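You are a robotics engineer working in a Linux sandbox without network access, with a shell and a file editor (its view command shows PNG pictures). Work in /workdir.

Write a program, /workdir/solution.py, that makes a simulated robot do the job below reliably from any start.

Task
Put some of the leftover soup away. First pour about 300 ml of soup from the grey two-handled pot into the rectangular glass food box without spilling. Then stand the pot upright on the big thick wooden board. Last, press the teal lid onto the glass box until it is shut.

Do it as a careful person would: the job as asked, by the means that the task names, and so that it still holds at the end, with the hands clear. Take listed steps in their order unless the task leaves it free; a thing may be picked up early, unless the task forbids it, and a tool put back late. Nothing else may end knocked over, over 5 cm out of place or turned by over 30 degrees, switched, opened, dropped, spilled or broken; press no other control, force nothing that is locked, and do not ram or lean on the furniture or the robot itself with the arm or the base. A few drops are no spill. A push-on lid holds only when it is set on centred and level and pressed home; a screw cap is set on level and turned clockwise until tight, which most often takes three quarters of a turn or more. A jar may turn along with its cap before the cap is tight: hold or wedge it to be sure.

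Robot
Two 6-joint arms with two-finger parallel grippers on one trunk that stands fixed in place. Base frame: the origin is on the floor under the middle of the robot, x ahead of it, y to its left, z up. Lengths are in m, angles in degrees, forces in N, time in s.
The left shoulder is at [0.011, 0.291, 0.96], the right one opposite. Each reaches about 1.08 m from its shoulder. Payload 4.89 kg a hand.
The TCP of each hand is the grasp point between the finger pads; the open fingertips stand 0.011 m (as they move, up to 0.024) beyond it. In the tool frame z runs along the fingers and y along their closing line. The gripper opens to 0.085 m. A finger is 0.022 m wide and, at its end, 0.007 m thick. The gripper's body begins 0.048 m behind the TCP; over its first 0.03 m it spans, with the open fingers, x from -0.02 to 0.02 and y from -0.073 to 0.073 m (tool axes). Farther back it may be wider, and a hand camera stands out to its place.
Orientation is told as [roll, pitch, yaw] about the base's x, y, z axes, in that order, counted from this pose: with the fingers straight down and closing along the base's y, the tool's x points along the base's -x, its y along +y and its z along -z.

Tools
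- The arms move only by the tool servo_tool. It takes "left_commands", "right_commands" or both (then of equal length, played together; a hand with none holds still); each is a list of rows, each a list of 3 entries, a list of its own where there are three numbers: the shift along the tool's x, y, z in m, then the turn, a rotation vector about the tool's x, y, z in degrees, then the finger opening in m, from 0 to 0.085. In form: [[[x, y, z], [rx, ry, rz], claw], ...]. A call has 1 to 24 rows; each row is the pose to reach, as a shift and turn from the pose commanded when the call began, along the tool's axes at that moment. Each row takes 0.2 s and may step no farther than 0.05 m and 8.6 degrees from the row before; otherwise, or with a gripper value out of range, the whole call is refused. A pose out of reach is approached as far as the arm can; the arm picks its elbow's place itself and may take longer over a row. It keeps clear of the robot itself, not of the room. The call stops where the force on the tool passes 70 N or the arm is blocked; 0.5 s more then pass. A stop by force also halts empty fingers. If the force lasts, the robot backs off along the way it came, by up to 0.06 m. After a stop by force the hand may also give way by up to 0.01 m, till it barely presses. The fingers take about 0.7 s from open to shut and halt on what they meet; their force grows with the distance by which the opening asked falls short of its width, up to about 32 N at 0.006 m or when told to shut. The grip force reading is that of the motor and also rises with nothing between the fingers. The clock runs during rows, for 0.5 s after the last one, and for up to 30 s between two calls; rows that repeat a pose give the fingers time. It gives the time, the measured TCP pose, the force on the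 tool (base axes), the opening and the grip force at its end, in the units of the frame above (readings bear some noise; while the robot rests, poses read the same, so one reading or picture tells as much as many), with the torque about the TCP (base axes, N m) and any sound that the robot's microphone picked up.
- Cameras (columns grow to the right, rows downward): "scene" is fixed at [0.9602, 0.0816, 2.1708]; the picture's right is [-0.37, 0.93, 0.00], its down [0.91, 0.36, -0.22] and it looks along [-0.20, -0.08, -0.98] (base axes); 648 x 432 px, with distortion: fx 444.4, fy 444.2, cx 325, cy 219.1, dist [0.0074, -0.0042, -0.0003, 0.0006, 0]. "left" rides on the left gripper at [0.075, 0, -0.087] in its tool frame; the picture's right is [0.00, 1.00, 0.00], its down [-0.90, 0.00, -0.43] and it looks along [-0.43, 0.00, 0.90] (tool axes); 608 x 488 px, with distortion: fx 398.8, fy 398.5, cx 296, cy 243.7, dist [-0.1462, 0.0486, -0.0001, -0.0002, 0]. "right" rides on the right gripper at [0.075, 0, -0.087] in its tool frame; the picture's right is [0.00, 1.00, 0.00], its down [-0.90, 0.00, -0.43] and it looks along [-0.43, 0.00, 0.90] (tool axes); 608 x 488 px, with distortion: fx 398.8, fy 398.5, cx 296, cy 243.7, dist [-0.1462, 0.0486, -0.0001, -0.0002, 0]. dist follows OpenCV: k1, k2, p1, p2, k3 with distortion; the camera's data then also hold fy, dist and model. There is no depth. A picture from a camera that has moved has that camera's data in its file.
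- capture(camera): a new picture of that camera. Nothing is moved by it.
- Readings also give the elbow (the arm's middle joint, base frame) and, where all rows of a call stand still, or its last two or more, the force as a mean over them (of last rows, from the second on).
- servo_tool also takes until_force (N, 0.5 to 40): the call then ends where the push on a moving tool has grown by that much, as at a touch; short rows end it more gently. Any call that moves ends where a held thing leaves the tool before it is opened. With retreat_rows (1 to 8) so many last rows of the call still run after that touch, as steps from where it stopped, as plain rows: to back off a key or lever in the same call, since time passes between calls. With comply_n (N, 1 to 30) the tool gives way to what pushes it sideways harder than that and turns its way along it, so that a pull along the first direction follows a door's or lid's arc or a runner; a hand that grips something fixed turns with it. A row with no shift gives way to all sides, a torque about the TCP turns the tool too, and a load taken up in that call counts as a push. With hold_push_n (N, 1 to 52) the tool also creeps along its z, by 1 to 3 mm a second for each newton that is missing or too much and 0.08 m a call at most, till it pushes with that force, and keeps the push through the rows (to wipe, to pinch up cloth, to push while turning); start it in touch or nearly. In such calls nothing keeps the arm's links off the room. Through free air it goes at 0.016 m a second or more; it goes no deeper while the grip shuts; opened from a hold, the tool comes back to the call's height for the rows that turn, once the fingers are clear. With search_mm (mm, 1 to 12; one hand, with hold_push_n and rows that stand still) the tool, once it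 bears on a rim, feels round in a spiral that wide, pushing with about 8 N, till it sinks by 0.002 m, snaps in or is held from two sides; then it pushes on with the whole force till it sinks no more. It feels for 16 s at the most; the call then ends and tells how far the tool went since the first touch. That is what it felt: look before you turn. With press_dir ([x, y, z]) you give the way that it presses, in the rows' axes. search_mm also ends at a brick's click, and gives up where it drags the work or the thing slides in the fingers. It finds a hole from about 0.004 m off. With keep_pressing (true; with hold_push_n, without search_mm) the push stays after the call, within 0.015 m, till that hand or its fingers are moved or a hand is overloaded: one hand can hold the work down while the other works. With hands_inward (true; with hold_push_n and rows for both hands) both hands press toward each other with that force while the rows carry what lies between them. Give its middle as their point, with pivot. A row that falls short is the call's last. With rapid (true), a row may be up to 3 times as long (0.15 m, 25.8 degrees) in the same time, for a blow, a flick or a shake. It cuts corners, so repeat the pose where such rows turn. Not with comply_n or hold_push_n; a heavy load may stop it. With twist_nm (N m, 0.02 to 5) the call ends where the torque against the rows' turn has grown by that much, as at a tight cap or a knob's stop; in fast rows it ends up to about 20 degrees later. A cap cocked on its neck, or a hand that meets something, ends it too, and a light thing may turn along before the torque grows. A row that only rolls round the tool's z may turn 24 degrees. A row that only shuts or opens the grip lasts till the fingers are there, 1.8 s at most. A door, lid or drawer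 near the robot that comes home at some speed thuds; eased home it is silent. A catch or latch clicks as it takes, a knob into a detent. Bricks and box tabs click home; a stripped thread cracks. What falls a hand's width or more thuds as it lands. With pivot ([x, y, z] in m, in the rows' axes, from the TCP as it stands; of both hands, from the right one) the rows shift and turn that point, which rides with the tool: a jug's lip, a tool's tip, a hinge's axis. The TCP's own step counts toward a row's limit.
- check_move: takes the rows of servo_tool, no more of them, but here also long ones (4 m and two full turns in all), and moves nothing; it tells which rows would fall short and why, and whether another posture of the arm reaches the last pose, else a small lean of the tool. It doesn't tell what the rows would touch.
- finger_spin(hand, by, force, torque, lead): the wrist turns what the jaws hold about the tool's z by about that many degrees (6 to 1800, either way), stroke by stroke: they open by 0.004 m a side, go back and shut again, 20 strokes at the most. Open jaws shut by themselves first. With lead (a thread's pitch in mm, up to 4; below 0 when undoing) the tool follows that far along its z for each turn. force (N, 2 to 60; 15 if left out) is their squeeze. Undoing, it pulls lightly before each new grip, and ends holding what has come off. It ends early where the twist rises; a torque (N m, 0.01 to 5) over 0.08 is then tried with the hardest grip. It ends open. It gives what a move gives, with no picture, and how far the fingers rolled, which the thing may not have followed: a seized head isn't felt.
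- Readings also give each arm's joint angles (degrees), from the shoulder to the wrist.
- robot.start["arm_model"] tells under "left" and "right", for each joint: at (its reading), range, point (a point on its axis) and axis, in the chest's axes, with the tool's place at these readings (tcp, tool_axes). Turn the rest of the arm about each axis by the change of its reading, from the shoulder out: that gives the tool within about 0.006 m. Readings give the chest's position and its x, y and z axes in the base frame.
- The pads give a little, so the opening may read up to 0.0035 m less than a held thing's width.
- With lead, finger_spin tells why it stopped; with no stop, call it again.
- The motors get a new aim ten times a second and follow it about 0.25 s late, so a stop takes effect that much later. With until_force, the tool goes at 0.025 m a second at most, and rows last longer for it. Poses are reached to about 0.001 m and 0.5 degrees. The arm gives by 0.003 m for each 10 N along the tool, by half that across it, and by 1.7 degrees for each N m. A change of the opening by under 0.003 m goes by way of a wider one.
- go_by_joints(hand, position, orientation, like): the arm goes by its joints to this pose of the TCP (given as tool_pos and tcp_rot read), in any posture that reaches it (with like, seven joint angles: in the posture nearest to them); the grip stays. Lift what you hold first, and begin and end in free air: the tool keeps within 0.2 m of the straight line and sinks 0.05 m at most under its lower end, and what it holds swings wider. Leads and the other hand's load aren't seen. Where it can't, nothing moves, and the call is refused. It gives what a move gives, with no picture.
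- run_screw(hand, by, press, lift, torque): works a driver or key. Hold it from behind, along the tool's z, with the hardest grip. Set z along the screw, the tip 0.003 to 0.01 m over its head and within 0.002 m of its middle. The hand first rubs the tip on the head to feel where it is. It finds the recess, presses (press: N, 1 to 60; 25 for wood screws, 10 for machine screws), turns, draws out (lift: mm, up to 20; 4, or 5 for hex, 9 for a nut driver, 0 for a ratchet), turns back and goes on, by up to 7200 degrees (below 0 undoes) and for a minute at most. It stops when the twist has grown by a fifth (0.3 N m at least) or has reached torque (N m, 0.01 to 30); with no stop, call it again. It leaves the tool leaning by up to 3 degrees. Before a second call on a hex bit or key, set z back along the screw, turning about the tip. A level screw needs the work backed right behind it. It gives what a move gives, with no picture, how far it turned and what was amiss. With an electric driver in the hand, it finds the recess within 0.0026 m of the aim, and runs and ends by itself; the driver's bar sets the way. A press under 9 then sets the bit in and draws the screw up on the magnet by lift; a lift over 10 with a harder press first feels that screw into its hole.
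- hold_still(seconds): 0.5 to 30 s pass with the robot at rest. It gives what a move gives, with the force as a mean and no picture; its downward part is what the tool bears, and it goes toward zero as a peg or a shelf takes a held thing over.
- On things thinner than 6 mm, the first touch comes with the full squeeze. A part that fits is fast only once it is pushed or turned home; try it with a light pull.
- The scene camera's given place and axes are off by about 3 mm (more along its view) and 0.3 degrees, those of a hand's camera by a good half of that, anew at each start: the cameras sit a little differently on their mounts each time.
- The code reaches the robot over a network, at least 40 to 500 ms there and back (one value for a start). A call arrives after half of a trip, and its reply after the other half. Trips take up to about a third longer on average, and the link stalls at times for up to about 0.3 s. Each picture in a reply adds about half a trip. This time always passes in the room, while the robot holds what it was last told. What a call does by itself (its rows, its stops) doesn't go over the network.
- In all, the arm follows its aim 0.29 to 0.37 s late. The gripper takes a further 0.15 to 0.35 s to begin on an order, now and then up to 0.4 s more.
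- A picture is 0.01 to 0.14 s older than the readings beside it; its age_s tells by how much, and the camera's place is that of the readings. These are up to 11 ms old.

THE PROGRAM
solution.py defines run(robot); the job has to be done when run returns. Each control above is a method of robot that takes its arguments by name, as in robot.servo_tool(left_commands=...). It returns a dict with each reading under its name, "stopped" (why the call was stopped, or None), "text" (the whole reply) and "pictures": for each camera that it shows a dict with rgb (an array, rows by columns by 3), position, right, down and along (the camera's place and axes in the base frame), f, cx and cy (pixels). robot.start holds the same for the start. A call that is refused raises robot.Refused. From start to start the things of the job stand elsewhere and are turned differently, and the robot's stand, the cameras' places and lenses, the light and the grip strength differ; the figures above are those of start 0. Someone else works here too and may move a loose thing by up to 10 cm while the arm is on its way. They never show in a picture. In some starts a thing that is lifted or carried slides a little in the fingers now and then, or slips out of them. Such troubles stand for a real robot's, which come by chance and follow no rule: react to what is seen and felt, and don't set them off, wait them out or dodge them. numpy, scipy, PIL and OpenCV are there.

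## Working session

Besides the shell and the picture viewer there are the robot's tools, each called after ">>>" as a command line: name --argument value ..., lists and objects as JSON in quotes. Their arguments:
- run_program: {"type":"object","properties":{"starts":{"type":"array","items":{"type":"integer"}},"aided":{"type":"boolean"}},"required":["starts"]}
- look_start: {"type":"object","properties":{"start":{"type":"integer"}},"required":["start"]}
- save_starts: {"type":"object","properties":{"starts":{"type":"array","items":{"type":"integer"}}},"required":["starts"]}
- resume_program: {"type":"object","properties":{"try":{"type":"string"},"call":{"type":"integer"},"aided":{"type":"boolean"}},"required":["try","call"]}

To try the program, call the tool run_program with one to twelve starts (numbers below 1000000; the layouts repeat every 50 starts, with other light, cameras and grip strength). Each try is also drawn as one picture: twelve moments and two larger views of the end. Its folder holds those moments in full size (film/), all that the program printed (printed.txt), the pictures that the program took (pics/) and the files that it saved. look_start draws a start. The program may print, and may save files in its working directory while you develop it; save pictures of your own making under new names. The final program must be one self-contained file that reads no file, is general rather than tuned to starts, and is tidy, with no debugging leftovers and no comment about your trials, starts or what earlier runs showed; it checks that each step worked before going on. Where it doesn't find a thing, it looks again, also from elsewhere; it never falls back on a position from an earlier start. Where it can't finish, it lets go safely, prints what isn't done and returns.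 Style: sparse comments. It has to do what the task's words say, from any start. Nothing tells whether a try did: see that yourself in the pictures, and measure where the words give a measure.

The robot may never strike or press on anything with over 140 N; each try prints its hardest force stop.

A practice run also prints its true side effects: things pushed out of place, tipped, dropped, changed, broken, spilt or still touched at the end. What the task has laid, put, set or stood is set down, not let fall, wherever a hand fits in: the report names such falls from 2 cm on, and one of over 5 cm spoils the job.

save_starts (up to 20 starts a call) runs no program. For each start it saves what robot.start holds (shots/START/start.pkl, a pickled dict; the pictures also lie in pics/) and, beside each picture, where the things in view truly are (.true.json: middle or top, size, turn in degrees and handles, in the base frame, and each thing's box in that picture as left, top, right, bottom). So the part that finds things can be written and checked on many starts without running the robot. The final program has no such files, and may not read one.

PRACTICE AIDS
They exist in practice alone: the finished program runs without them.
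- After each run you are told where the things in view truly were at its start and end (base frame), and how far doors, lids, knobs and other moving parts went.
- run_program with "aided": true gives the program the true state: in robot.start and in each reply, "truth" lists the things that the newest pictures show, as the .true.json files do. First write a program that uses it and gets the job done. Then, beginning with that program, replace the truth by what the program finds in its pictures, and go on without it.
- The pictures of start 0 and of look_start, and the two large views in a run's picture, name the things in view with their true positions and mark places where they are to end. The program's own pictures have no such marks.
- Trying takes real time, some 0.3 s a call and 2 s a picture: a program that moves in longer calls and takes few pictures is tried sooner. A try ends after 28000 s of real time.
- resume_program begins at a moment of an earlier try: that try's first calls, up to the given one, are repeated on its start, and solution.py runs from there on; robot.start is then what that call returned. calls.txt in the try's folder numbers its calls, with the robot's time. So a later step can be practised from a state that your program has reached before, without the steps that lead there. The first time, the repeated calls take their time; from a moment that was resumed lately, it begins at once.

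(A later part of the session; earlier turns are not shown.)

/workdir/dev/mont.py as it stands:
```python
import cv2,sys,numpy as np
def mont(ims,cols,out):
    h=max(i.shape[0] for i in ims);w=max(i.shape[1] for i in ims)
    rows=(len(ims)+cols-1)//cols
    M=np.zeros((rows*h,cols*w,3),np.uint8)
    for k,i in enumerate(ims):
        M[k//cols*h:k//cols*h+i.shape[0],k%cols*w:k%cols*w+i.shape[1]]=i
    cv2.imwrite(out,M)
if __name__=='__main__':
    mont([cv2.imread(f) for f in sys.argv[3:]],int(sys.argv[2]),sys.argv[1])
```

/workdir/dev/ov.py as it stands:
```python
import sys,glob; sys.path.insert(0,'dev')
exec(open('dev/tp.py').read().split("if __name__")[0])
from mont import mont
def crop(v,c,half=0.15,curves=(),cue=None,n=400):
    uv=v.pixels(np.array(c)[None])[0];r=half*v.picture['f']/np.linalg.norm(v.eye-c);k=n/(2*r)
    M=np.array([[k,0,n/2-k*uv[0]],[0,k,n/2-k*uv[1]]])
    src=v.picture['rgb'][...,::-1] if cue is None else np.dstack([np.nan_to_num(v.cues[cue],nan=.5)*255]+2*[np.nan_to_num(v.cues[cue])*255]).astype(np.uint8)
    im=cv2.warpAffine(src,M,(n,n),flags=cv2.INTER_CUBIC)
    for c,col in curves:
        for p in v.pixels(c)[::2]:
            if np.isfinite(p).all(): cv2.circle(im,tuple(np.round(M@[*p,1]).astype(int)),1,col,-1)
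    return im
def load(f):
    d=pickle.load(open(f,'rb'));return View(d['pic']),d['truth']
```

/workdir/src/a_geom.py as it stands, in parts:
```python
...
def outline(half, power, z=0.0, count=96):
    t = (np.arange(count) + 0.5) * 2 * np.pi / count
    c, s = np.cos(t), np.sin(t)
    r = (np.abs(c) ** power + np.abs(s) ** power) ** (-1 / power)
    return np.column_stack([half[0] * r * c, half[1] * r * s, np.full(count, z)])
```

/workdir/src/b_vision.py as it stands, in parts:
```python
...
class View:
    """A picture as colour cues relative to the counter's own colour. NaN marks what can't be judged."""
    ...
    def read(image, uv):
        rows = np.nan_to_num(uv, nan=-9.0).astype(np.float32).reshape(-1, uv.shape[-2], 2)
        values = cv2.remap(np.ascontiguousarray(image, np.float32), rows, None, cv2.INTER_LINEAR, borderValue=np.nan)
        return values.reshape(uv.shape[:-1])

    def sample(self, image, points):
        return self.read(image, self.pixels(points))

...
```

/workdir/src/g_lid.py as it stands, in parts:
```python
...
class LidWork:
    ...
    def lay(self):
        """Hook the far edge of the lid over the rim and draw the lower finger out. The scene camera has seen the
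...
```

View /workdir/dev/m.png

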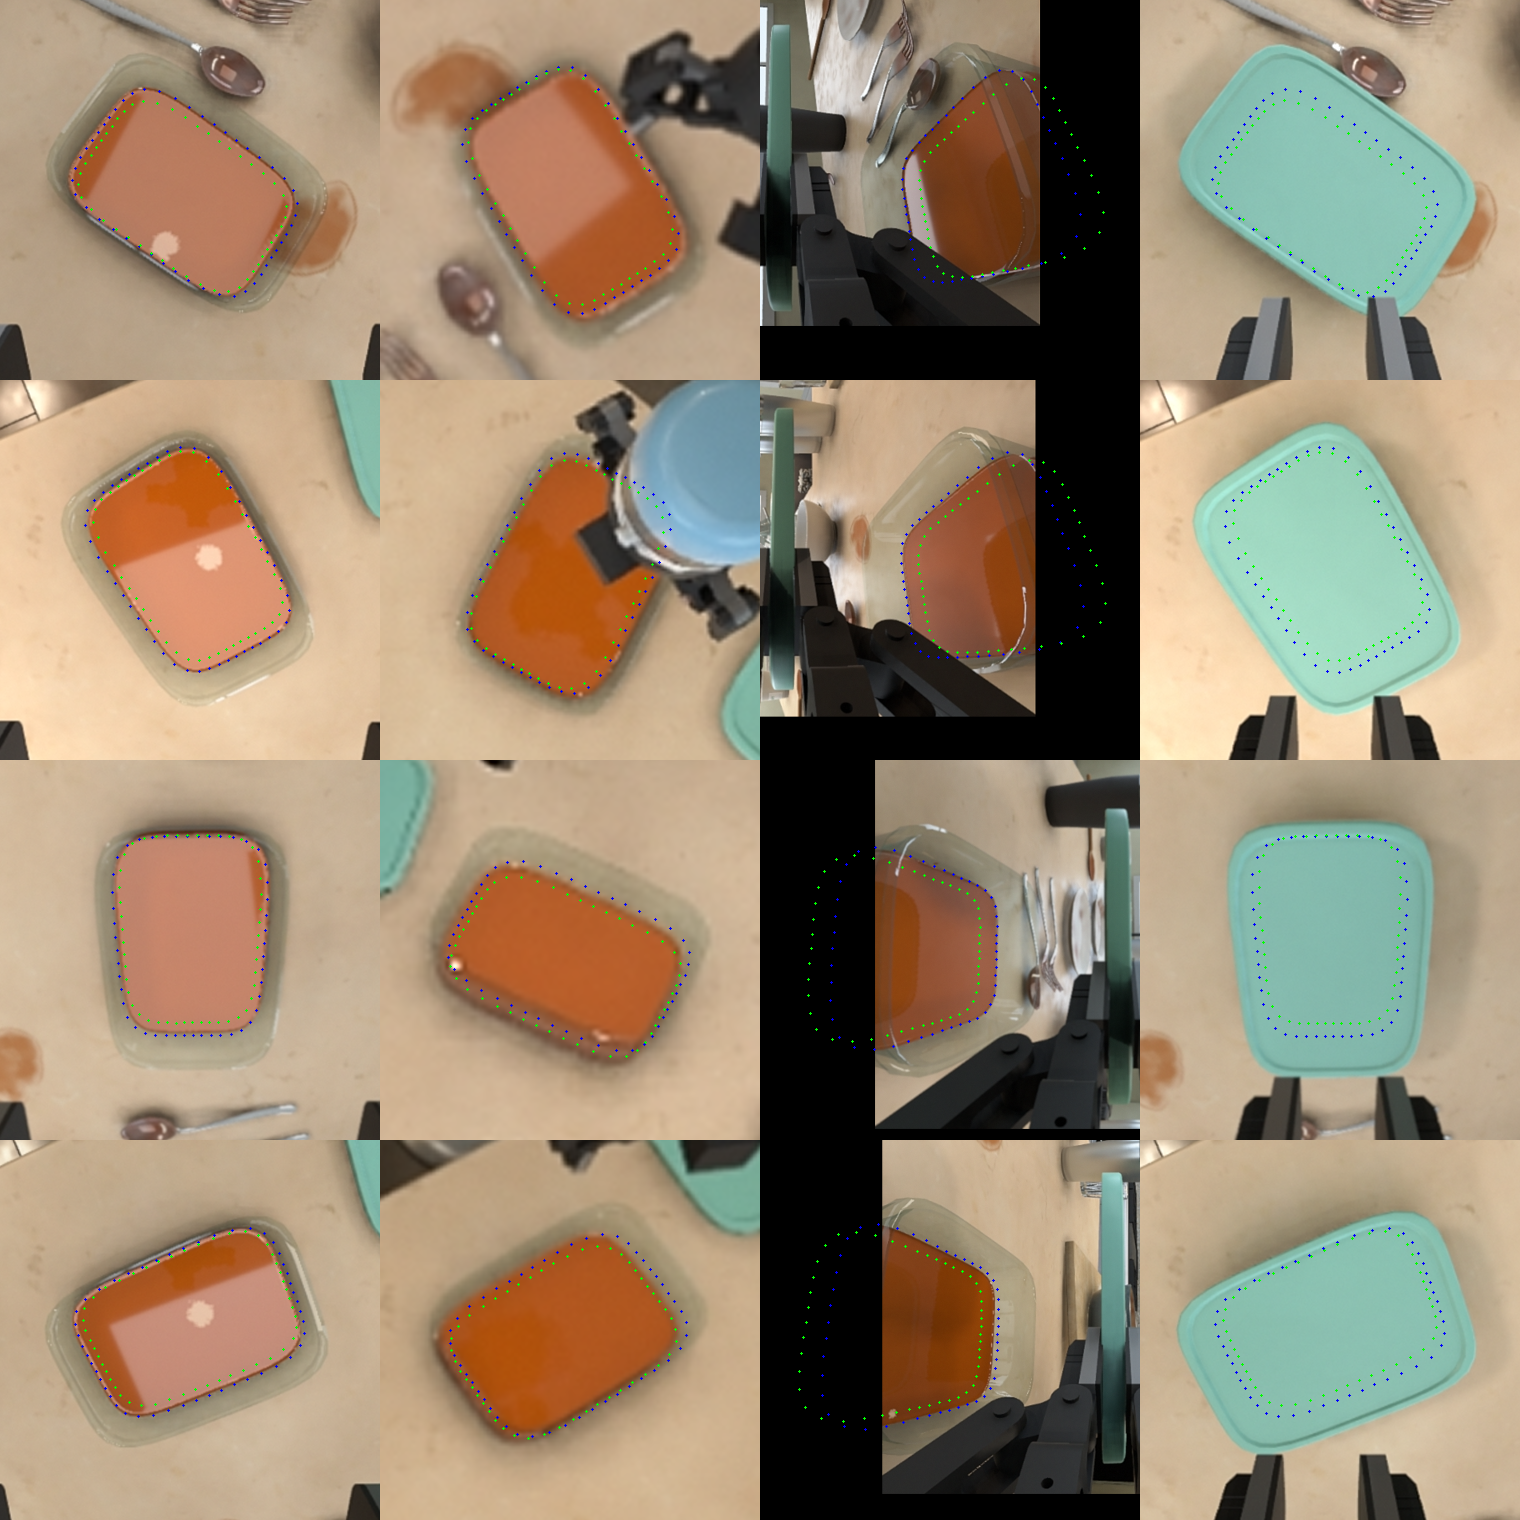

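```bash
cd /workdir && cat > dev/e15.py <<'E'
exec(open('dev/ov.py').read())
import re
R=[]
for f in sorted(glob.glob('runs/01[678]_start*/c*_*.pkl'))+[f'shots/{s}/start.pkl' for s in range(40)]:
    if 'shots' in f:
        v=View(pickle.load(open(f,'rb'))['pictures']['scene']);t=lay(int(f.split('/')[1]))
    else: v,t=load(f)
    p=t.get('enamel pot')
    if not p or p['tilt']>4 or p['centre'][2]>1.01: continue
    c=np.array([*p['centre'][:2],p['centre'][2]+0.008])
    pts=c+np.vstack([outline((r,r),2,count=24) for r in (0.02,0.04,0.06,0.08)])
    rgb=np.stack([v.sample(v.picture['rgb'][...,k].astype(np.float32),pts) for k in range(3)],-1)
    g=v.sample(v.greenness,pts);ok=np.isfinite(g)&(rgb[:,0]>150)&(rgb[:,2]>0.72*rgb[:,0])&(rgb[:,0]>rgb[:,1]*1.03)
    if ok.sum()>20 and np.isfinite(g).all(): R.append((np.median(g[ok]),f,ok.sum(),np.median(rgb[ok],0),v,c))
R.sort(key=lambda r:-r[0]);ims=[]
for r in R[:14]:
    print('%.2f'%r[0],r[1],r[2],r[3]);ims.append(crop(r[4],r[5],0.2,n=250))
mont(ims,7,'dev/m.png');print(len(R))
E
python3 dev/e15.py
```

```text
0.05 runs/018_start52/c087_scene.pkl 40 [247.95801 234.43164 210.58594]
0.05 runs/018_start52/c100_scene.pkl 41 [247.38281 233.75684 210.59766]
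0.05 runs/018_start52/c096_scene.pkl 40 [247.86475 234.0122  210.6211 ]
0.05 runs/018_start52/c084_scene.pkl 40 [247.40625 234.10205 211.15625]
0.04 runs/018_start52/c092_scene.pkl 40 [247.84717 234.54688 210.64062]
0.01 runs/017_start19/c096_scene.pkl 40 [238.21875 206.79004 208.1914 ]
0.01 runs/016_start19/c086_scene.pkl 41 [238.07812 207.13672 208.3877 ]
0.01 runs/016_start19/c094_scene.pkl 41 [238.2207 207.0664 209.    ]
0.01 runs/017_start19/c088_scene.pkl 40 [238.5957  207.12305 208.03711]
0.01 runs/016_start19/c089_scene.pkl 41 [238.02441 207.26855 208.14844]
0.01 runs/016_start19/c121_scene.pkl 41 [238.35938 207.1709  208.     ]
0.01 runs/017_start19/c091_scene.pkl 40 [238.53125 207.03125 207.9414 ]
0.01 runs/017_start19/c104_scene.pkl 40 [238.22119 207.24219 208.32812]
0.01 runs/016_start19/c098_scene.pkl 41 [238.69531 207.5752  208.61035]
77
```

View /workdir/dev/m.png

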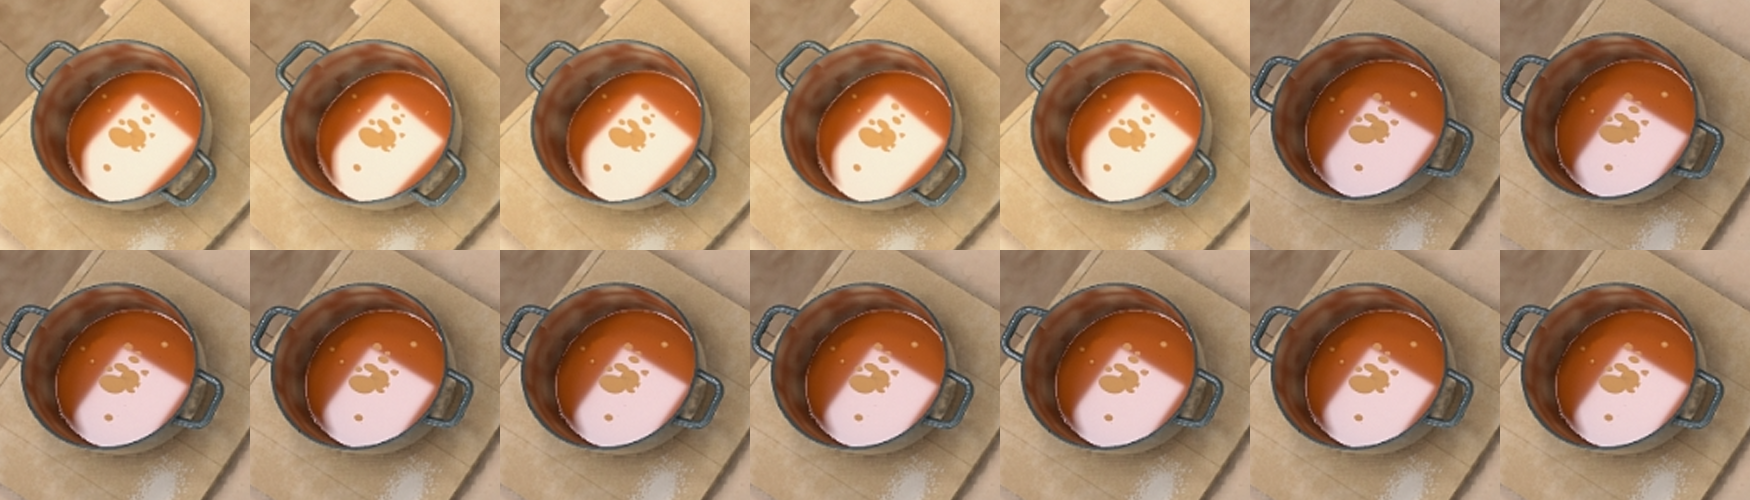

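```bash
cd /workdir && wc -l src/*.py && cat src/a_geom.py src/b_vision.py
```

```text
  104 src/a_geom.py
  190 src/b_vision.py
  152 src/c_arms.py
  227 src/d_plan.py
   65 src/e_eyes.py
  221 src/f_pot.py
  171 src/g_lid.py
   21 src/h_run.py
 1151 total
"""Pour 300 ml of soup into the glass box, stand the pot on the board, press the lid on."""
import contextlib
import itertools

import cv2
import numpy as np
from scipy.spatial.transform import Rotation

HANDS = ("left", "right")
SIDE = {"left": 1, "right": -1}
X, Y, Z = np.eye(3)
FINGERS_DOWN = np.diag([-1.0, 1.0, -1.0])

COUNTER_Z = 0.92
POT_RADIUS, POT_FOOT_RADIUS = 0.121, 0.112
HANDLE_REACH, HANDLE_HEIGHT, RIM_OVER_HANDLE = 0.158, 0.088, 0.010
BOX_HALF, BOX_HEIGHT = (0.097, 0.067), 0.059
LID_HALF, LID_HALF_THICK = (0.102, 0.0705), 0.005
BOARD_HALF, BOARD_TOP = (0.21, 0.188), 0.042
FINGERTIP = 0.024


class Failure(Exception):
    """A step can't be done."""


class Mishap(Failure):
    """A carry went wrong; it is worth a new grasp."""


def unit(v):
    v = np.asarray(v, float)
    return v / np.linalg.norm(v, axis=-1, keepdims=True)


def shift(x=0.0, y=0.0, z=0.0):
    T = np.eye(4)
    T[:3, 3] = x, y, z
    return T


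def turn(axis, degrees):
    T = np.eye(4)
    T[:3, :3] = Rotation.from_rotvec(unit(axis) * np.radians(degrees)).as_matrix()
    return T


def pose(position, rotation):
    T = shift(*position)
    T[:3, :3] = rotation
    return T


def flat(x, y, z, yaw):
    return shift(x, y, z) @ turn(Z, yaw)


def raised(T, z):
    return shift(z=z - T[2, 3]) @ T


def aimed(position, z, y):
    z = unit(z)
    y = unit(y - z * np.dot(y, z))
    return pose(position, np.column_stack([np.cross(y, z), y, z]))


def yaw_of(T):
    return np.degrees(np.arctan2(T[1, 0], T[0, 0]))


def place(T, points):
    return np.asarray(points) @ np.swapaxes(T[..., :3, :3], -1, -2) + T[..., None, :3, 3]


def apart(A, B):
    angle = Rotation.from_matrix(A[:3, :3].T @ B[:3, :3]).magnitude()
    return np.linalg.norm(A[:3, 3] - B[:3, 3]), np.degrees(angle)


def blend(A, B, s):
    w = Rotation.from_matrix(A[:3, :3].T @ B[:3, :3]).as_rotvec()
    return pose((1 - s) * A[:3, 3] + s * B[:3, 3], A[:3, :3] @ Rotation.from_rotvec(s * w).as_matrix())


def like_turned(T, other):
    """Of the two half turns of a symmetric thing, the one nearer to the other pose."""
    return T if T[:3, 0] @ other[:3, 0] >= 0 else T @ turn(Z, 180)


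def differs(A, B, metres, degrees):
    distance, angle = apart(like_turned(A, B), B)
    return distance > metres or angle > degrees


def ramp(value, low, high):
    return np.clip((value - low) / (high - low), 0, 1)


def outline(half, power, z=0.0, count=96):
    t = (np.arange(count) + 0.5) * 2 * np.pi / count
    c, s = np.cos(t), np.sin(t)
    r = (np.abs(c) ** power + np.abs(s) ** power) ** (-1 / power)
    return np.column_stack([half[0] * r * c, half[1] * r * s, np.full(count, z)])


# ---------------------------------------------------------------- vision

class Shape:
    """A thing as its top and bottom outlines, the colour cue that fills it and the least contrast of a true fit."""

    def __init__(self, name, cue, least, height, top, bottom=None, wires=None):
        self.name, self.cue, self.least, self.height, self.top, self.wires = name, cue, least, height, top, wires
        self.bottom = top if bottom is None else bottom


def handle_wires():
    half = np.array([[0.036, 0.130, -0.003], [0.035, 0.138, -0.002], [0.033, 0.147, -0.001], [0.028, 0.155, 0],
                     [0.020, 0.158, 0], [0.012, 0.158, 0], [0.004, 0.158, 0]])
    one = np.vstack([half, half[::-1] * [-1, 1, 1]])
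    return np.stack([one, one * [-1, -1, 1]])


POT = Shape("pot", "soup", 0.33, HANDLE_HEIGHT, outline((0.1165, 0.1165), 2, RIM_OVER_HANDLE), wires=handle_wires())
EMPTY_BOX = Shape("glass box", "glass", 0.18, BOX_HEIGHT, outline(BOX_HALF, 5), outline((0.087, 0.059), 5, -BOX_HEIGHT))
FILLED_BOX = Shape("glass box", "soup in glass", 0.3, BOX_HEIGHT, outline((0.0857, 0.0588), 4.8, -0.037))
LID = Shape("lid", "teal", 0.33, LID_HALF_THICK, outline(LID_HALF, 5, 0.004), outline(LID_HALF, 5, -LID_HALF_THICK))
BOARD = Shape("board", "wood", 0.14, 0.025, outline(BOARD_HALF, 40))
WORK_AREA = np.stack(np.meshgrid(np.arange(0.40, 1.30, 0.005), np.arange(-0.90, 0.85, 0.005), indexing="ij"), -1)


def at_height(xy, z):
    return np.concatenate([xy, np.full(xy.shape[:-1] + (1,), z)], -1)


class View:
    """A picture as colour cues relative to the counter's own colour. NaN marks what can't be judged."""

    def __init__(self, picture, correction=0.0):
        self.picture = picture
        self.eye = np.asarray(picture["position"], float) + correction
        rgb = cv2.GaussianBlur(picture["rgb"].astype(np.float32), (0, 0), 0.7)
        red, green, blue = np.log(rgb + 4).transpose(2, 0, 1)
        layers = [green - red, green - blue, blue, rgb[..., 0]]
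        g, y, v, r = (self.sample(layer, at_height(WORK_AREA[45:130, 130:290], COUNTER_Z)) for layer in layers)
        plain = (np.abs(g + 0.11) < 0.15) & (np.abs(y - 0.17) < 0.18) & (v > 3.9)

        def usual(values, where, default):
            return np.median(values[where]) if where.sum() > 150 else default

        clipped = (rgb[..., 0] > 248) & (rgb[..., 1] > 205)
        g = np.where(clipped, 0, layers[0] - usual(g, plain & (r < 248), -0.12))
        y = layers[1] - usual(y, plain & (r < 248), 0.16)
        v = layers[2] - usual(v, plain, 4.9)
        self.greenness, self.lightness = g, v
        teal = ramp(g, 0.15, 0.45) * ramp(y, -0.32, -0.24) * ramp(v, -1.1, -0.8)

        def unless(mask, cue):
            return np.where(cv2.dilate(mask.astype(np.uint8), np.ones((3, 3), np.uint8)) > 0, np.nan, cue)

        self.cues = {
            "soup": ramp(-g, 0.10, 0.38),
            "soup in glass": unless(g > 0.14, ramp(-g, 0.10, 0.34)),
            "wire": ramp(g, 0.08, 0.25) * ramp(-v, 0.0, 0.3),
            "teal": teal,
            "glass": unless((g > 0.14) | (g < -0.07) | (v < -0.6) | (y < -0.1),
                            np.where(clipped, 0.6 * ramp(-v, 0.0, 0.15), ramp(g, -0.02, 0.07))),
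            "wood": unless((g > 0.08) | (g < -0.16) | (v < -0.9), ramp(y, 0.01, 0.09) * ramp(v, -0.5, -0.35)),
        }

    def pixels(self, points):
        p = self.picture
        d = points - self.eye
        depth = d @ p["along"]
        depth = np.where(depth > 0.02, depth, np.nan)
        x, y = d @ p["right"] / depth, d @ p["down"] / depth
        k1, k2, p1, p2, k3 = p["dist"]
        r2 = x * x + y * y
        gain = np.where(r2 < 2.2, 1 + r2 * (k1 + r2 * (k2 + r2 * k3)), np.nan)
        return np.stack([p["cx"] + p["f"] * (x * gain + 2 * p1 * x * y + p2 * (r2 + 2 * x * x)),
                         p["cy"] + p["fy"] * (y * gain + p1 * (r2 + 2 * y * y) + 2 * p2 * x * y)], -1)

    @staticmethod
    def read(image, uv):
        rows = np.nan_to_num(uv, nan=-9.0).astype(np.float32).reshape(-1, uv.shape[-2], 2)
        values = cv2.remap(np.ascontiguousarray(image, np.float32), rows, None, cv2.INTER_LINEAR, borderValue=np.nan)
        return values.reshape(uv.shape[:-1])

    def sample(self, image, points):
        return self.read(image, self.pixels(points))

    def across(self, image, curve, offsets):
        """Values beside a curve, at offsets in pixels; positive is outside of a counter-clockwise one."""
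        uv = self.pixels(curve)
        step = unit(np.gradient(uv, axis=-2) + 1e-9)
        normal = np.stack([-step[..., 1], step[..., 0]], -1)
        return np.stack([self.read(image, uv + d * normal) for d in offsets])

    def match(self, shape, poses, width):
        """Edge contrast along the silhouette, for each pose: its sum and the share that could be judged."""
        top, bottom = place(poses, shape.top), place(poses, shape.bottom)
        scale = self.picture["f"] / np.linalg.norm(top[0].mean(0) - self.eye)
        offsets = max(width * scale, 2.0) * np.array([0.2, 0.6, 1.0])
        wall = np.cross(np.gradient(top, axis=-2), top - bottom)
        wall_seen = ((self.eye - top) * wall).sum(-1) > 0
        image = self.cues[shape.cue]
        contrast = [(self.across(image, c, -offsets) - self.across(image, c, offsets)).mean(0) for c in (top, bottom)]
        contrast = np.where(wall_seen, contrast[1], contrast[0])
        score, share = np.nan_to_num(contrast).mean(-1), np.isfinite(contrast).mean(-1)
        if shape.wires is not None:
            score = 0.75 * score + 0.25 * self.wire_match(shape, poses, 0.0055 * scale)
        return score, share

    def wire_match(self, shape, poses, radius):
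        offsets = radius * np.array([-0.6, 0, 0.6, -1.9, 1.9])
        values = self.across(self.cues["wire"], place(poses[:, None], shape.wires), offsets)
        return np.nan_to_num(values[:3].mean(0) - values[3:].mean(0)).mean((-1, -2))


def nudged(T, steps):
    out = np.repeat(T[None], len(steps), 0)
    out[:, :3, :3] = Rotation.from_rotvec(np.outer(np.radians(steps[:, 2]), Z)).as_matrix() @ T[:3, :3]
    out[:, :2, 3] += steps[:, :2]
    return out


def refine(views, shape, guess, widths=(0.012, 0.004)):
    """Shift and turn a pose till its outline fits the views best. Gives the pose and its contrast in each view."""
    moves = np.array(list(itertools.product((0, -1, 1), repeat=3))) * [1, 1, 57 / np.abs(shape.top).max()]
    best = guess
    for width in widths:
        step = width / 2
        for _ in range(40):
            poses = nudged(best, step * moves)
            scores = np.mean([view.match(shape, poses, width)[0] for view in views], 0)
            best = poses[scores.argmax()]
            if scores.argmax() == 0:
                step /= 2
                if step < width / 20:
                    break
    return best, np.array([view.match(shape, best[None], widths[-1])[0][0] for view in views])


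def search(views, shape, near=None, within=0.16):
    """Template search over the counter, or near a pose and at its height and lean, then a fit of the outline."""
    z = COUNTER_Z + shape.height if near is None else near[2, 3]
    lean = np.eye(4) if near is None else pose([0, 0, 0], near[:3, :3]) @ turn(Z, -yaw_of(near))
    level = z + (shape.top[0, 2] + shape.bottom[0, 2]) / 2
    layers = np.stack([view.sample(view.cues[shape.cue], at_height(WORK_AREA, level)) for view in views])
    known = np.isfinite(layers).sum(0).astype(np.float32)
    total = np.nansum(layers, 0).astype(np.float32)
    radius = int(np.linalg.norm(shape.top[:, :2], axis=1).max() / 0.005) + 8
    allowed = (WORK_AREA[..., 0] > 0.5) & (WORK_AREA[..., 0] < 1.1) & (np.abs(WORK_AREA[..., 1]) < 0.7)
    if near is not None:
        allowed &= np.linalg.norm(WORK_AREA - near[:2, 3], axis=-1) < within

    def mean_under(kernel):
        sums = [cv2.filter2D(layer, -1, kernel / kernel.sum(), borderType=cv2.BORDER_CONSTANT) for layer in (total, known)]
        return sums[0] / (sums[1] + 0.02), np.minimum(sums[1], 1)

    found = []
    for yaw in range(0, 180 if shape.wires is None else 1, 6):
        corners = place(turn(Z, yaw), shape.top)[:, 1::-1] / 0.005 + radius
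        inside = cv2.fillPoly(np.zeros((2 * radius + 1,) * 2, np.float32), [np.round(corners * 16).astype(np.int32)], 1, shift=4)
        wide, close = (cv2.dilate(inside, cv2.getStructuringElement(cv2.MORPH_ELLIPSE, (n, n))) for n in (13, 5))
        (inner, inner_share), (outer, outer_share) = mean_under(inside), mean_under(wide - close)
        score = (inner - outer) * inner_share * outer_share * allowed
        cell = np.unravel_index(score.argmax(), score.shape)
        found.append((score[cell], shift(*WORK_AREA[cell], z) @ lean @ turn(Z, yaw)))
    guesses = []
    for _, T in sorted(found, key=lambda f: -f[0]):
        if len(guesses) < 3 and all(differs(T, other, 0.03, 15) for other in guesses):
            guesses.append(T)
    if shape.wires is not None:
        centred = refine(views, Shape(shape.name, shape.cue, shape.least, shape.height, shape.top), guesses[0])[0]
        turned = nudged(centred, np.outer(np.arange(0, 180, 2.0), Z))
        guesses = [turned[np.sum([view.match(shape, turned, 0.004)[0] for view in views], 0).argmax()]]
    return max((refine(views, shape, T) for T in guesses), key=lambda fit: fit[1].sum())


def spot(views, shape, near=None, pool=np.max):
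    """The thing's pose in these views, or None."""
    fits = [search(views, shape, near)] + ([] if near is None else [refine(views, shape, near)])
    T, contrast = max(fits, key=lambda fit: fit[1].sum())
    return T if pool(contrast) > shape.least else None


def counter_edge(view, y_from, y_to):
    """The x of the counter's front edge, where its plain colour begins."""
    xs, ys = np.arange(0.42, 0.72, 0.001), np.linspace(y_from, y_to, 60)
    plain = ramp(view.lightness, -0.5, -0.15) * ramp(view.greenness, 0.14, 0.08)
    rows = view.sample(plain, at_height(np.stack(np.meshgrid(xs, ys, indexing="ij"), -1), COUNTER_Z))
    rise = np.nan_to_num(rows[6:] - rows[:-6]).mean(1)
    return xs[3 + cv2.GaussianBlur(rise, (0, 0), 2).argmax()]
```

```bash
cd /workdir && cat src/c_arms.py src/d_plan.py
```

```text
# ---------------------------------------------------------------- arms

ARM_BASE = np.array([0.06, -0.42, 0.96])
UPPER_ARM, FOREARM, WRIST_SIDE, WRIST_LINK, WRIST_TO_TCP = 0.425, 0.392, 0.134, 0.1, 0.242
JOINT_LOW, JOINT_HIGH = np.array([[-170, -95, -90, -66, -150, -175], [170, 112, 158, 273, 150, 175]])
CAMERA = pose([0.075, 0, -0.087], np.column_stack([Y, [-0.9029, 0, -0.43], [-0.43, 0, 0.9029]]))
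FULLY_OPEN = 0.085
JOINT_RADIUS = 0.06


def mirrored(x, y, z):
    return [[a * x, b * y, z] for a in (-1, 1) for b in (-1, 1)]


HAND_HULL = np.array(mirrored(0.011, 0.022, 0.022) + mirrored(0.011, 0.033, -0.015) + mirrored(0.02, 0.052, -0.048)
                     + mirrored(0.02, 0.067, -0.08) + mirrored(0.035, 0.035, -0.11) + mirrored(0.035, 0.035, -0.17)
                     + [[0.1, y, z] for y in (-0.025, 0.025) for z in (-0.07, -0.115)])


class Posture:
    """Inverse kinematics for any array of tool poses. Room is the margin to reach and joint limits, in m."""

    def __init__(self, hand, T, flipped=False):
        T = np.asarray(T)
        mirror = np.array([1, -SIDE[hand], 1])
        x, z, tcp = (T[..., :3, k] * mirror for k in (0, 2, 3))
        wrist = tcp - WRIST_TO_TCP * z - ARM_BASE
        spread = np.hypot(wrist[..., 0], wrist[..., 1])
        q1 = np.arctan2(wrist[..., 1], wrist[..., 0]) - np.arcsin(np.minimum(WRIST_SIDE / spread, 1))
        ahead = np.stack([np.cos(q1), np.sin(q1), 0 * q1], -1)
        aside = np.cross(Z, ahead)
        cos5 = np.clip((z * aside).sum(-1), -1 + 1e-9, 1 - 1e-9)
        q5 = np.arccos(cos5) * np.where(flipped, -1, 1)
        link = np.cross((z - aside * cos5[..., None]) / np.sin(q5)[..., None], aside)
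        knuckle = wrist - WRIST_LINK * link
        out, up = (knuckle * ahead).sum(-1), knuckle[..., 2]
        reach = np.hypot(out, up)
        q3 = np.arccos(np.clip((reach ** 2 - UPPER_ARM ** 2 - FOREARM ** 2) / (2 * UPPER_ARM * FOREARM), -1, 1))
        q2 = np.arctan2(out, up) - np.arctan2(FOREARM * np.sin(q3), UPPER_ARM + FOREARM * np.cos(q3))
        q4 = q2 + q3 - np.arctan2(-link[..., 2], (link * ahead).sum(-1))
        q6 = np.arctan2(-(x * np.cross(z, link)).sum(-1), -(x * link).sum(-1))
        q = np.degrees(np.stack([q1, q2, q3, q4, q5, q6], -1))
        q[..., 3] = (q[..., 3] + 76) % 360 - 76
        spare_angle = np.minimum(np.minimum(q - JOINT_LOW, JOINT_HIGH - q).min(-1), np.abs(q[..., 4]) - 8)
        elbow = UPPER_ARM * (np.sin(q2)[..., None] * ahead + np.cos(q2)[..., None] * Z)
        self.angles = q
        self.room = np.minimum(UPPER_ARM + FOREARM - reach, spare_angle / 250)
        self.wrist_above = link[..., 2] < -0.8
        self.joints = (np.stack([elbow, knuckle - WRIST_SIDE * aside, knuckle, wrist, tcp - ARM_BASE], -2) + ARM_BASE) * mirror

    def line(self):
        shares = np.linspace(0, 1, 6)[:, None, None]
        return ((1 - shares) * self.joints[:-1] + shares * self.joints[1:]).reshape(-1, 3)

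    def is_smooth(self):
        return self.room.min() > 0 and np.abs(np.diff(self.angles, axis=0)).max(initial=0) < 30


def eased(start, goal, step, angle):
    """Poses that leave and arrive gently, at most a step and an angle apart."""
    distance, degrees = apart(start, goal)
    count = int(np.ceil(np.pi / 2 * max(distance / step, degrees / angle, 1)))
    return [blend(start, goal, (1 - np.cos(np.pi * k / count)) / 2) for k in range(1, count + 1)]


class Arms:
    def __init__(self, robot):
        self.robot, self.reading, self.sounds = robot, dict(robot.start), []
        self.aim = {hand: self.pose(hand) for hand in HANDS}
        self.opening = {hand: float(np.clip(self.width(hand), 0, FULLY_OPEN)) for hand in HANDS}

    def pose(self, hand):
        rotation = Rotation.from_euler("xyz", self.reading[hand + "_tcp_rot"], degrees=True).as_matrix()
        return pose(self.reading[hand + "_tool_pos"], rotation @ FINGERS_DOWN)

    def width(self, hand):
        return self.reading[hand + "_grip_width"]

    def force(self, hand):
        return np.array(self.reading[hand + "_contact_force"], float)

    def is_flipped(self, hand):
        return self.reading[hand + "_joint angles"][5] < 0

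    def posture(self, hand):
        return Posture(hand, self.aim[hand], self.is_flipped(hand))

    def note(self, reply, hands):
        self.reading.update(reply)
        self.sounds += [str(reply["heard"])] if reply.get("heard") else []
        arrived = not reply["stopped"] and not any("hand out of reach" in key for key in reply)
        if not arrived:
            self.aim.update({hand: self.pose(hand) for hand in hands})
        return arrived

    def follow(self, paths, **options):
        """Play a list of poses for each hand, one pose a row. False if a stop or the reach ended it."""
        for first in range(0, len(next(iter(paths.values()))), 24):
            commands = {}
            for hand, path in paths.items():
                rows = np.linalg.inv(self.aim[hand]) @ np.array(path[first:first + 24])
                turns = Rotation.from_matrix(rows[:, :3, :3]).as_rotvec(degrees=True)
                commands[hand + "_commands"] = [[row[:3, 3].tolist(), w.tolist(), self.opening[hand]] for row, w in zip(rows, turns)]
            reply = self.robot.servo_tool(**commands, **options)
            self.aim.update({hand: path[first:first + 24][-1] for hand, path in paths.items()})
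            if not self.note(reply, paths):
                return False
        return True

    def move(self, goals, step=0.045, angle=8.0, **options):
        paths = {hand: eased(self.aim[hand], goal, step, angle) for hand, goal in goals.items()}
        count = max(map(len, paths.values()))
        return self.follow({hand: path + path[-1:] * (count - len(path)) for hand, path in paths.items()}, **options)

    def move_by(self, hands, offset, **options):
        return self.move({hand: shift(*offset) @ self.aim[hand] for hand in hands}, **options)

    def rise(self, hand, height):
        """Lift a hand, drawing it in toward its shoulder where straight up is out of reach."""
        inward = unit((ARM_BASE * [1, -SIDE[hand], 1] - self.aim[hand][:3, 3]) * [1, 1, 0])
        goals = np.array([shift(*(height * Z + d * inward)) @ self.aim[hand] for d in (0, 0.03, 0.06, 0.1, 0.15, -0.03)])
        return self.move({hand: goals[np.minimum(Posture(hand, goals, self.is_flipped(hand)).room, 0.004).argmax()]})

    def travel(self, hand, goal, flipped=False, splits=2):
        """Through free air: straight where the posture allows it, else by the joints, in parts if need be."""
        if flipped == self.is_flipped(hand) and Posture(hand, eased(self.aim[hand], goal, 0.045, 8.0), flipped).is_smooth():
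            if self.move({hand: goal}):
                return True
        angles = Posture(hand, goal, flipped).angles
        orientation = Rotation.from_matrix(goal[:3, :3] @ FINGERS_DOWN).as_euler("xyz", degrees=True)
        try:
            reply = self.robot.go_by_joints(hand=hand, position=goal[:3, 3].tolist(), orientation=orientation.tolist(),
                                            like=np.insert(angles, 2, 0.0).tolist())
        except self.robot.Refused:
            stops = [(blend(self.aim[hand], goal, share), flip) for share in (0.25, 0.4, 0.5, 0.6, 0.75) for flip in (False, True)]
            stops = [stop for stop in stops if splits and Posture(hand, *stop).room > 0]
            middle = (self.posture(hand).angles + angles) / 2
            stop = min(stops, key=lambda stop: np.abs(Posture(hand, *stop).angles - middle).sum(), default=None)
            return stop is not None and self.travel(hand, *stop, splits - 1) and self.travel(hand, goal, flipped, splits - 1)
        self.aim[hand] = goal
        return self.note(reply, [hand]) and flipped == self.is_flipped(hand)

    def set_fingers(self, hands, opening):
        self.opening.update(dict.fromkeys(hands, opening))
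        self.follow({hand: [self.aim[hand]] for hand in hands})

    def feel(self, seconds):
        """The force on each hand, as a mean over a rest."""
        self.note(self.robot.hold_still(seconds=seconds), ())
        return {hand: np.array(self.reading[hand + "_mean force"], float) for hand in HANDS}


# ---------------------------------------------------------------- planning

CARRY_Z = COUNTER_Z + BOX_HEIGHT + 0.160
STAND_Z = COUNTER_Z + BOARD_TOP + HANDLE_HEIGHT
PICK_LIFT = CARRY_Z - COUNTER_Z - HANDLE_HEIGHT
BACK_OFF = 0.055
STEEPEST_POUR = 62.0
DRAG_PIVOT, DRAG_LIFT = 0.055, 0.1
ENOUGH_ROOM = 0.012


class Solid:
    """A rounded block that stands on the counter."""

    def __init__(self, T, half, rounding, top):
        self.T, self.half, self.rounding, self.top = T, np.array(half), rounding, top

    def beside(self, points):
        d = np.abs((points[..., :2] - self.T[:2, 3]) @ self.T[:2, :2]) - self.half + self.rounding
        return np.linalg.norm(np.maximum(d, 0), axis=-1) + np.minimum(d.max(-1), 0) - self.rounding

    def gap(self, points):
        return np.maximum(self.beside(points), points[..., 2] - self.top)


def counter_solid(edge):
    return Solid(shift(edge + 1), (1, 2), 0, COUNTER_Z)


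def box_solid(box):
    return Solid(box, BOX_HALF, 0.025, box[2, 3])


def board_solid(board):
    return Solid(board, BOARD_HALF, 0, COUNTER_Z + BOARD_TOP)


def pot_solid(pot):
    return Solid(pot, (POT_RADIUS, POT_RADIUS), POT_RADIUS, pot[2, 3] + RIM_OVER_HANDLE)


def room_for(hand, T, solids=()):
    """The least margin, in m, to the arm's limits, to the solids and to what lies flat on the counter."""
    posture = Posture(hand, T)
    wrist = posture.joints[..., 1:4, :]
    room = np.minimum(posture.room, counter_solid(0.5).gap(wrist).min(-1) - JOINT_RADIUS - 2 * LID_HALF_THICK)
    for solid in solids:
        room = np.minimum(room, solid.gap(place(np.asarray(T), HAND_HULL)).min(-1))
        room = np.minimum(room, solid.gap(wrist).min(-1) - JOINT_RADIUS)
    return room


def view_poses(hand, target, distance, lowest):
    """Reachable tool poses whose camera sees the target past the fingers, the steepest view first."""
    toward = np.degrees(np.arctan2(target[1] + SIDE[hand] * ARM_BASE[1], target[0] - ARM_BASE[0]))
    poses = []
    for slant, swing, roll in itertools.product(range(15, 60, 5), (0, -25, 25), (0, 140, -140)):
        sight = shift(*target) @ turn(Z, toward + swing) @ turn(Y, -slant) @ shift(0, 0, distance)
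        camera = sight @ pose([0, 0, 0], np.column_stack([Y, X, -Z])) @ turn(Z, roll) @ turn(X, -8)
        poses.append((slant + 0.2 * abs(swing) + 0.1 * abs(roll), camera @ np.linalg.inv(CAMERA)))
    poses = np.array([T for _, T in sorted(poses, key=lambda p: p[0])])
    return poses[(Posture(hand, poses).room > ENOUGH_ROOM) & (poses[:, 2, 3] > lowest)]


def facing_ahead(T):
    return like_turned(T, np.eye(4))


def handle_grip(hand, slant, slope):
    """The tool in the pot's frame: from outside and behind, one finger under the handle and one over it."""
    s, a = SIDE[hand], np.radians(slant)
    level = aimed([0, 0, 0], [np.sin(a), -s * np.cos(a), 0], -s * Z)
    return shift(-0.004, s * HANDLE_REACH) @ turn(X, s * slope) @ level


HANDLE_GRIPS = [{"left": handle_grip("left", *left), "right": handle_grip("right", *right)} for left, right in (
    ((35, 32), (35, 32)), ((45, 30), (45, 30)), ((35, 40), (35, 40)), ((22, 34), (22, 34)), ((45, 40), (45, 40)),
    ((50, 36), (35, 25)), ((58, 38), (35, 17)))]


def carry_room(grips, pots, solids=(), back=0.0):
    return np.minimum(*(room_for(hand, np.asarray(pots) @ grips[hand] @ shift(z=-back), solids) for hand in HANDS))


def pouring(box, heading, tilt):
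    """The pot's pose with its lip about over the middle of the box. The soup clings and lands behind the lip."""
    across = np.radians(heading - yaw_of(box))
    to_wall = 1 / np.hypot(np.cos(across) / BOX_HALF[0], np.sin(across) / BOX_HALF[1])
    lip = POT_RADIUS * np.cos(np.radians(tilt)) + RIM_OVER_HANDLE * np.sin(np.radians(tilt))
    return flat(*box[:2, 3], CARRY_Z, heading) @ shift(0.01 - lip - 0.7 * (to_wall - BOX_HALF[1])) @ turn(Y, tilt)


def plan_pour(grips, box):
    headings = np.arange(-40, 41, 2)
    pots = [[pouring(box, heading, tilt) for tilt in (0, 30, 48, STEEPEST_POUR)] for heading in headings]
    room = carry_room(grips, pots).min(1)
    best = (np.minimum(room, 0.05) - 1e-4 * np.abs(headings)).argmax()
    return headings[best], room[best]


def plan_stand(grips, board):
    """The reachable place that lies deepest inside the board."""
    spots = place(board, at_height(np.stack(np.meshgrid(*2 * [np.arange(-0.12, 0.121, 0.01)]), -1).reshape(-1, 2), 0))
    depth = -board_solid(board).beside(spots)
    spots, depth = spots[depth > 0.085], depth[depth > 0.085]
    pots = np.array([[flat(x, y, STAND_Z, yaw) for yaw in range(-20, 41, 10)] for x, y, _ in spots])
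    room = np.min([carry_room(grips, shift(z=lift) @ pots, back=back) for lift, back in ((-0.025, 0), (0.025, 0), (0, BACK_OFF))], 0)
    worth = np.minimum(room + 0.5 * np.minimum(depth - 0.125, 0)[:, None], ENOUGH_ROOM)
    best = np.unravel_index((worth + 0.02 * depth[:, None] + 0.005 * room).argmax(), room.shape)
    return pots[best], worth[best]


def pick_room(grips, pots, solids):
    return np.min([carry_room(grips, shift(z=lift) @ pots, near, back)
                   for lift, near in ((0, solids), (PICK_LIFT, ())) for back in (0, BACK_OFF)], 0)


def plan_drag(pot, solids, edge, later_room):
    """Turn and shift the pot by one handle. It swings about a point beyond its middle, and can be pulled or pushed
    along the handles. Gives the hand, its poses and the room that the carry will have afterwards."""
    near = 1 if pot[0, 1] < 0 else -1
    start = np.degrees(np.arctan2(near * pot[1, 1], near * pot[0, 1])) % 360
    ends = np.concatenate([np.arange(60, 131, 10), np.arange(230, 301, 10)])
    end, pull, drift, last = np.array(list(itertools.product(
        ends, (-0.03, 0, 0.03, 0.06, 0.09, 0.12), (-0.05, -0.025, 0, 0.025, 0.05), (-0.03, 0, 0.03, 0.06)))).T
    phase = np.diff(np.clip(np.arange(21)[:, None] - [0, 4, 17], 0, [4, 13, 3]) / [4, 13, 3], axis=0, prepend=0)
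    swing = np.radians(end - start)[:, None] * phase[:, 1]
    angle = np.radians(start) + swing.cumsum(1)
    outward = pull[:, None] * phase[:, 0] + drift[:, None] * np.abs(swing) + last[:, None] * phase[:, 2]
    way = np.stack([np.cos(angle - swing / 2), np.sin(angle - swing / 2), 0 * angle], -1)
    centres = pot[:3, 3] + (outward[..., None] * way + DRAG_PIVOT * swing[..., None] * np.cross(Z, way)).cumsum(1)
    frames = np.tile(np.eye(4), angle.shape + (1, 1))
    frames[..., :3, :3] = Rotation.from_rotvec(angle.reshape(-1, 1) * Z).as_matrix().reshape(angle.shape + (3, 3))
    frames[..., :3, 3] = centres

    gaps = [solid.beside(centres) - POT_RADIUS for solid in solids] + [centres[..., 0] - edge - 0.09]
    crowding = sum(np.maximum(np.minimum(gap[:, :1], 0.025) - gap, 0).max(1) for gap in gaps)
    pushing = np.maximum(-outward, 0).sum(1)
    effort = 0.02 * np.abs(outward).sum(1) + 0.05 * pushing + 0.001 * np.abs(swing).sum(1)
    results = frames[:, -1] @ turn(Z, -90)
    results[results[:, 0, 0] < 0] @= turn(Z, 180)
    afterwards = np.max([np.minimum(pick_room(grips, results, solids), room + 0.02) for grips, room in zip(HANDLE_GRIPS, later_room)], 0)
    worth = np.minimum(afterwards, 0.03) - 2 * crowding - effort
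    shortlist = np.argsort(-worth)[:60]
    options = []
    for hand, lean, roll in itertools.product(HANDS, (0, -20, 20), (90, -90)):
        tools = frames[shortlist] @ shift(HANDLE_REACH, 0, 0.004) @ turn(X, lean) @ turn(Y, 10) @ turn(Z, roll) @ pose([0, 0, 0], FINGERS_DOWN)
        lifted = shift(z=DRAG_LIFT) @ tools[:, [0, -1]]
        posture = Posture(hand, tools)
        room = np.minimum(posture.room.min(1), Posture(hand, lifted).room.min(1))
        room -= np.abs(np.diff(posture.angles, axis=1)).max((1, 2)) > 40
        total = worth[shortlist] + 10 * np.minimum(room - 0.005, 0) - 1e-4 * abs(lean)
        best = total.argmax()
        options.append((total[best], hand, tools[best], results[shortlist[best]]))
    return max(options, key=lambda option: option[0])


LID_TILT = 6.3
LID_LIFT = 0.14
LID_SHORT = 0.09


def lid_grip(heading, upper, depth):
    """The tool in the lid's frame: level at its near end, one finger under the lid and one over it."""
    c, s = np.cos(np.radians(heading)), np.sin(np.radians(heading))
    return aimed([depth - LID_HALF[0] - 0.022 * c - 0.011 * abs(s), -0.05 * s, 0], [c, s, 0], upper * Z)


def lid_over(box, beyond, lift, tilt=LID_TILT):
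    """The lid tipped about the far rim of the box."""
    return box @ shift(BOX_HALF[0] + beyond, 0, lift) @ turn(Y, tilt) @ shift(-BOX_HALF[0])


def level_room(tools):
    """For a level tool: the room along these poses with the wrist above it, and whether that posture is the flipped one."""
    postures = [Posture("left", tools, flipped) for flipped in (False, True)]
    rooms = [posture.room.min() if posture.wrist_above.all() else -1 for posture in postures]
    return max(rooms), bool(np.argmax(rooms))


def plan_lay(grip, box):
    """The end of the box from which the lid is laid on: the room, the box's pose and the posture."""
    options = []
    for end in (box, box @ turn(Z, 180)):
        room, flipped = level_room(np.array([lid_over(end, *at) for at in ((0, 0.08), (0.006, 0), (-0.04, 0), (-0.04, 0.08))]) @ grip)
        options.append((room, end, flipped))
    return max(options, key=lambda option: option[0])


def plan_pick(lid, box, edge, failed=()):
    """The grip on the overhanging lid that suits both picking and laying: the room, the grip and the posture.
    Grips near a corner are the firmer ones."""
    depth = min(0.023, edge - place(lid, [[-LID_HALF[0], 0, 0]])[0, 0] - 0.008)
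    options = [(-1, -1, None, False)]
    for heading in range(-65, 46, 5) if depth > 0.013 else ():
        grip = lid_grip(heading, 1 if heading > -20 else -1, depth)
        tools = np.array([shift(back, 0, lift) @ lid @ grip for back in (-0.035, 0) for lift in (0, LID_LIFT)])
        room, flipped = level_room(tools)
        if counter_solid(edge).gap(place(tools, HAND_HULL)).min() > 0.005:
            room = min(room, plan_lay(grip, box)[0], 0.02)
            like_failed = sum(apart(grip, other)[1] < 12 for other in failed)
            options.append((room + 3e-4 * min(abs(heading), 35) - 2e-5 * abs(heading) - 0.012 * like_failed, room, grip, flipped))
    return max(options, key=lambda option: option[0])[1:]


def plan_slide(lid, box, edge):
    """The place at the counter's edge to which the lid is slid so that it overhangs."""
    options = []
    for y in np.arange(0.25, 0.56, 0.025):
        goal = flat(edge + LID_HALF[0] - 0.035, y, lid[2, 3], 0)
        sweep = place(np.array([blend(lid, goal, s) for s in np.linspace(0.1, 1, 10)]), LID.top)
        room = min(plan_pick(goal, box, edge)[0], box_solid(box).beside(sweep).min(), 0.02)
        options.append((room - 0.02 * abs(y - lid[1, 3]), goal))
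    return max(options, key=lambda option: option[0])[1]


def plan_touch(places, apart_by):
    """A tool pose, in the lid's frame, for fingertips on the middle of the lid at each of these places."""
    options = []
    for lean, roll in itertools.product((0, 10, 20), range(-180, 180, 30)):
        tool = turn(Z, roll) @ turn(Y, -lean) @ pose([0, 0, 0], FINGERS_DOWN) @ shift(z=-apart_by)
        posture = Posture("left", np.array([shift(z=lift) @ T @ tool for T in places for lift in (0, 0.12)]))
        twist = np.abs(posture.angles[:, 5] - 90).max()
        options.append((min(posture.room.min(), 0.02) - 4e-4 * lean - 2e-5 * twist, tool))
    return max(options, key=lambda option: option[0])[1]
```

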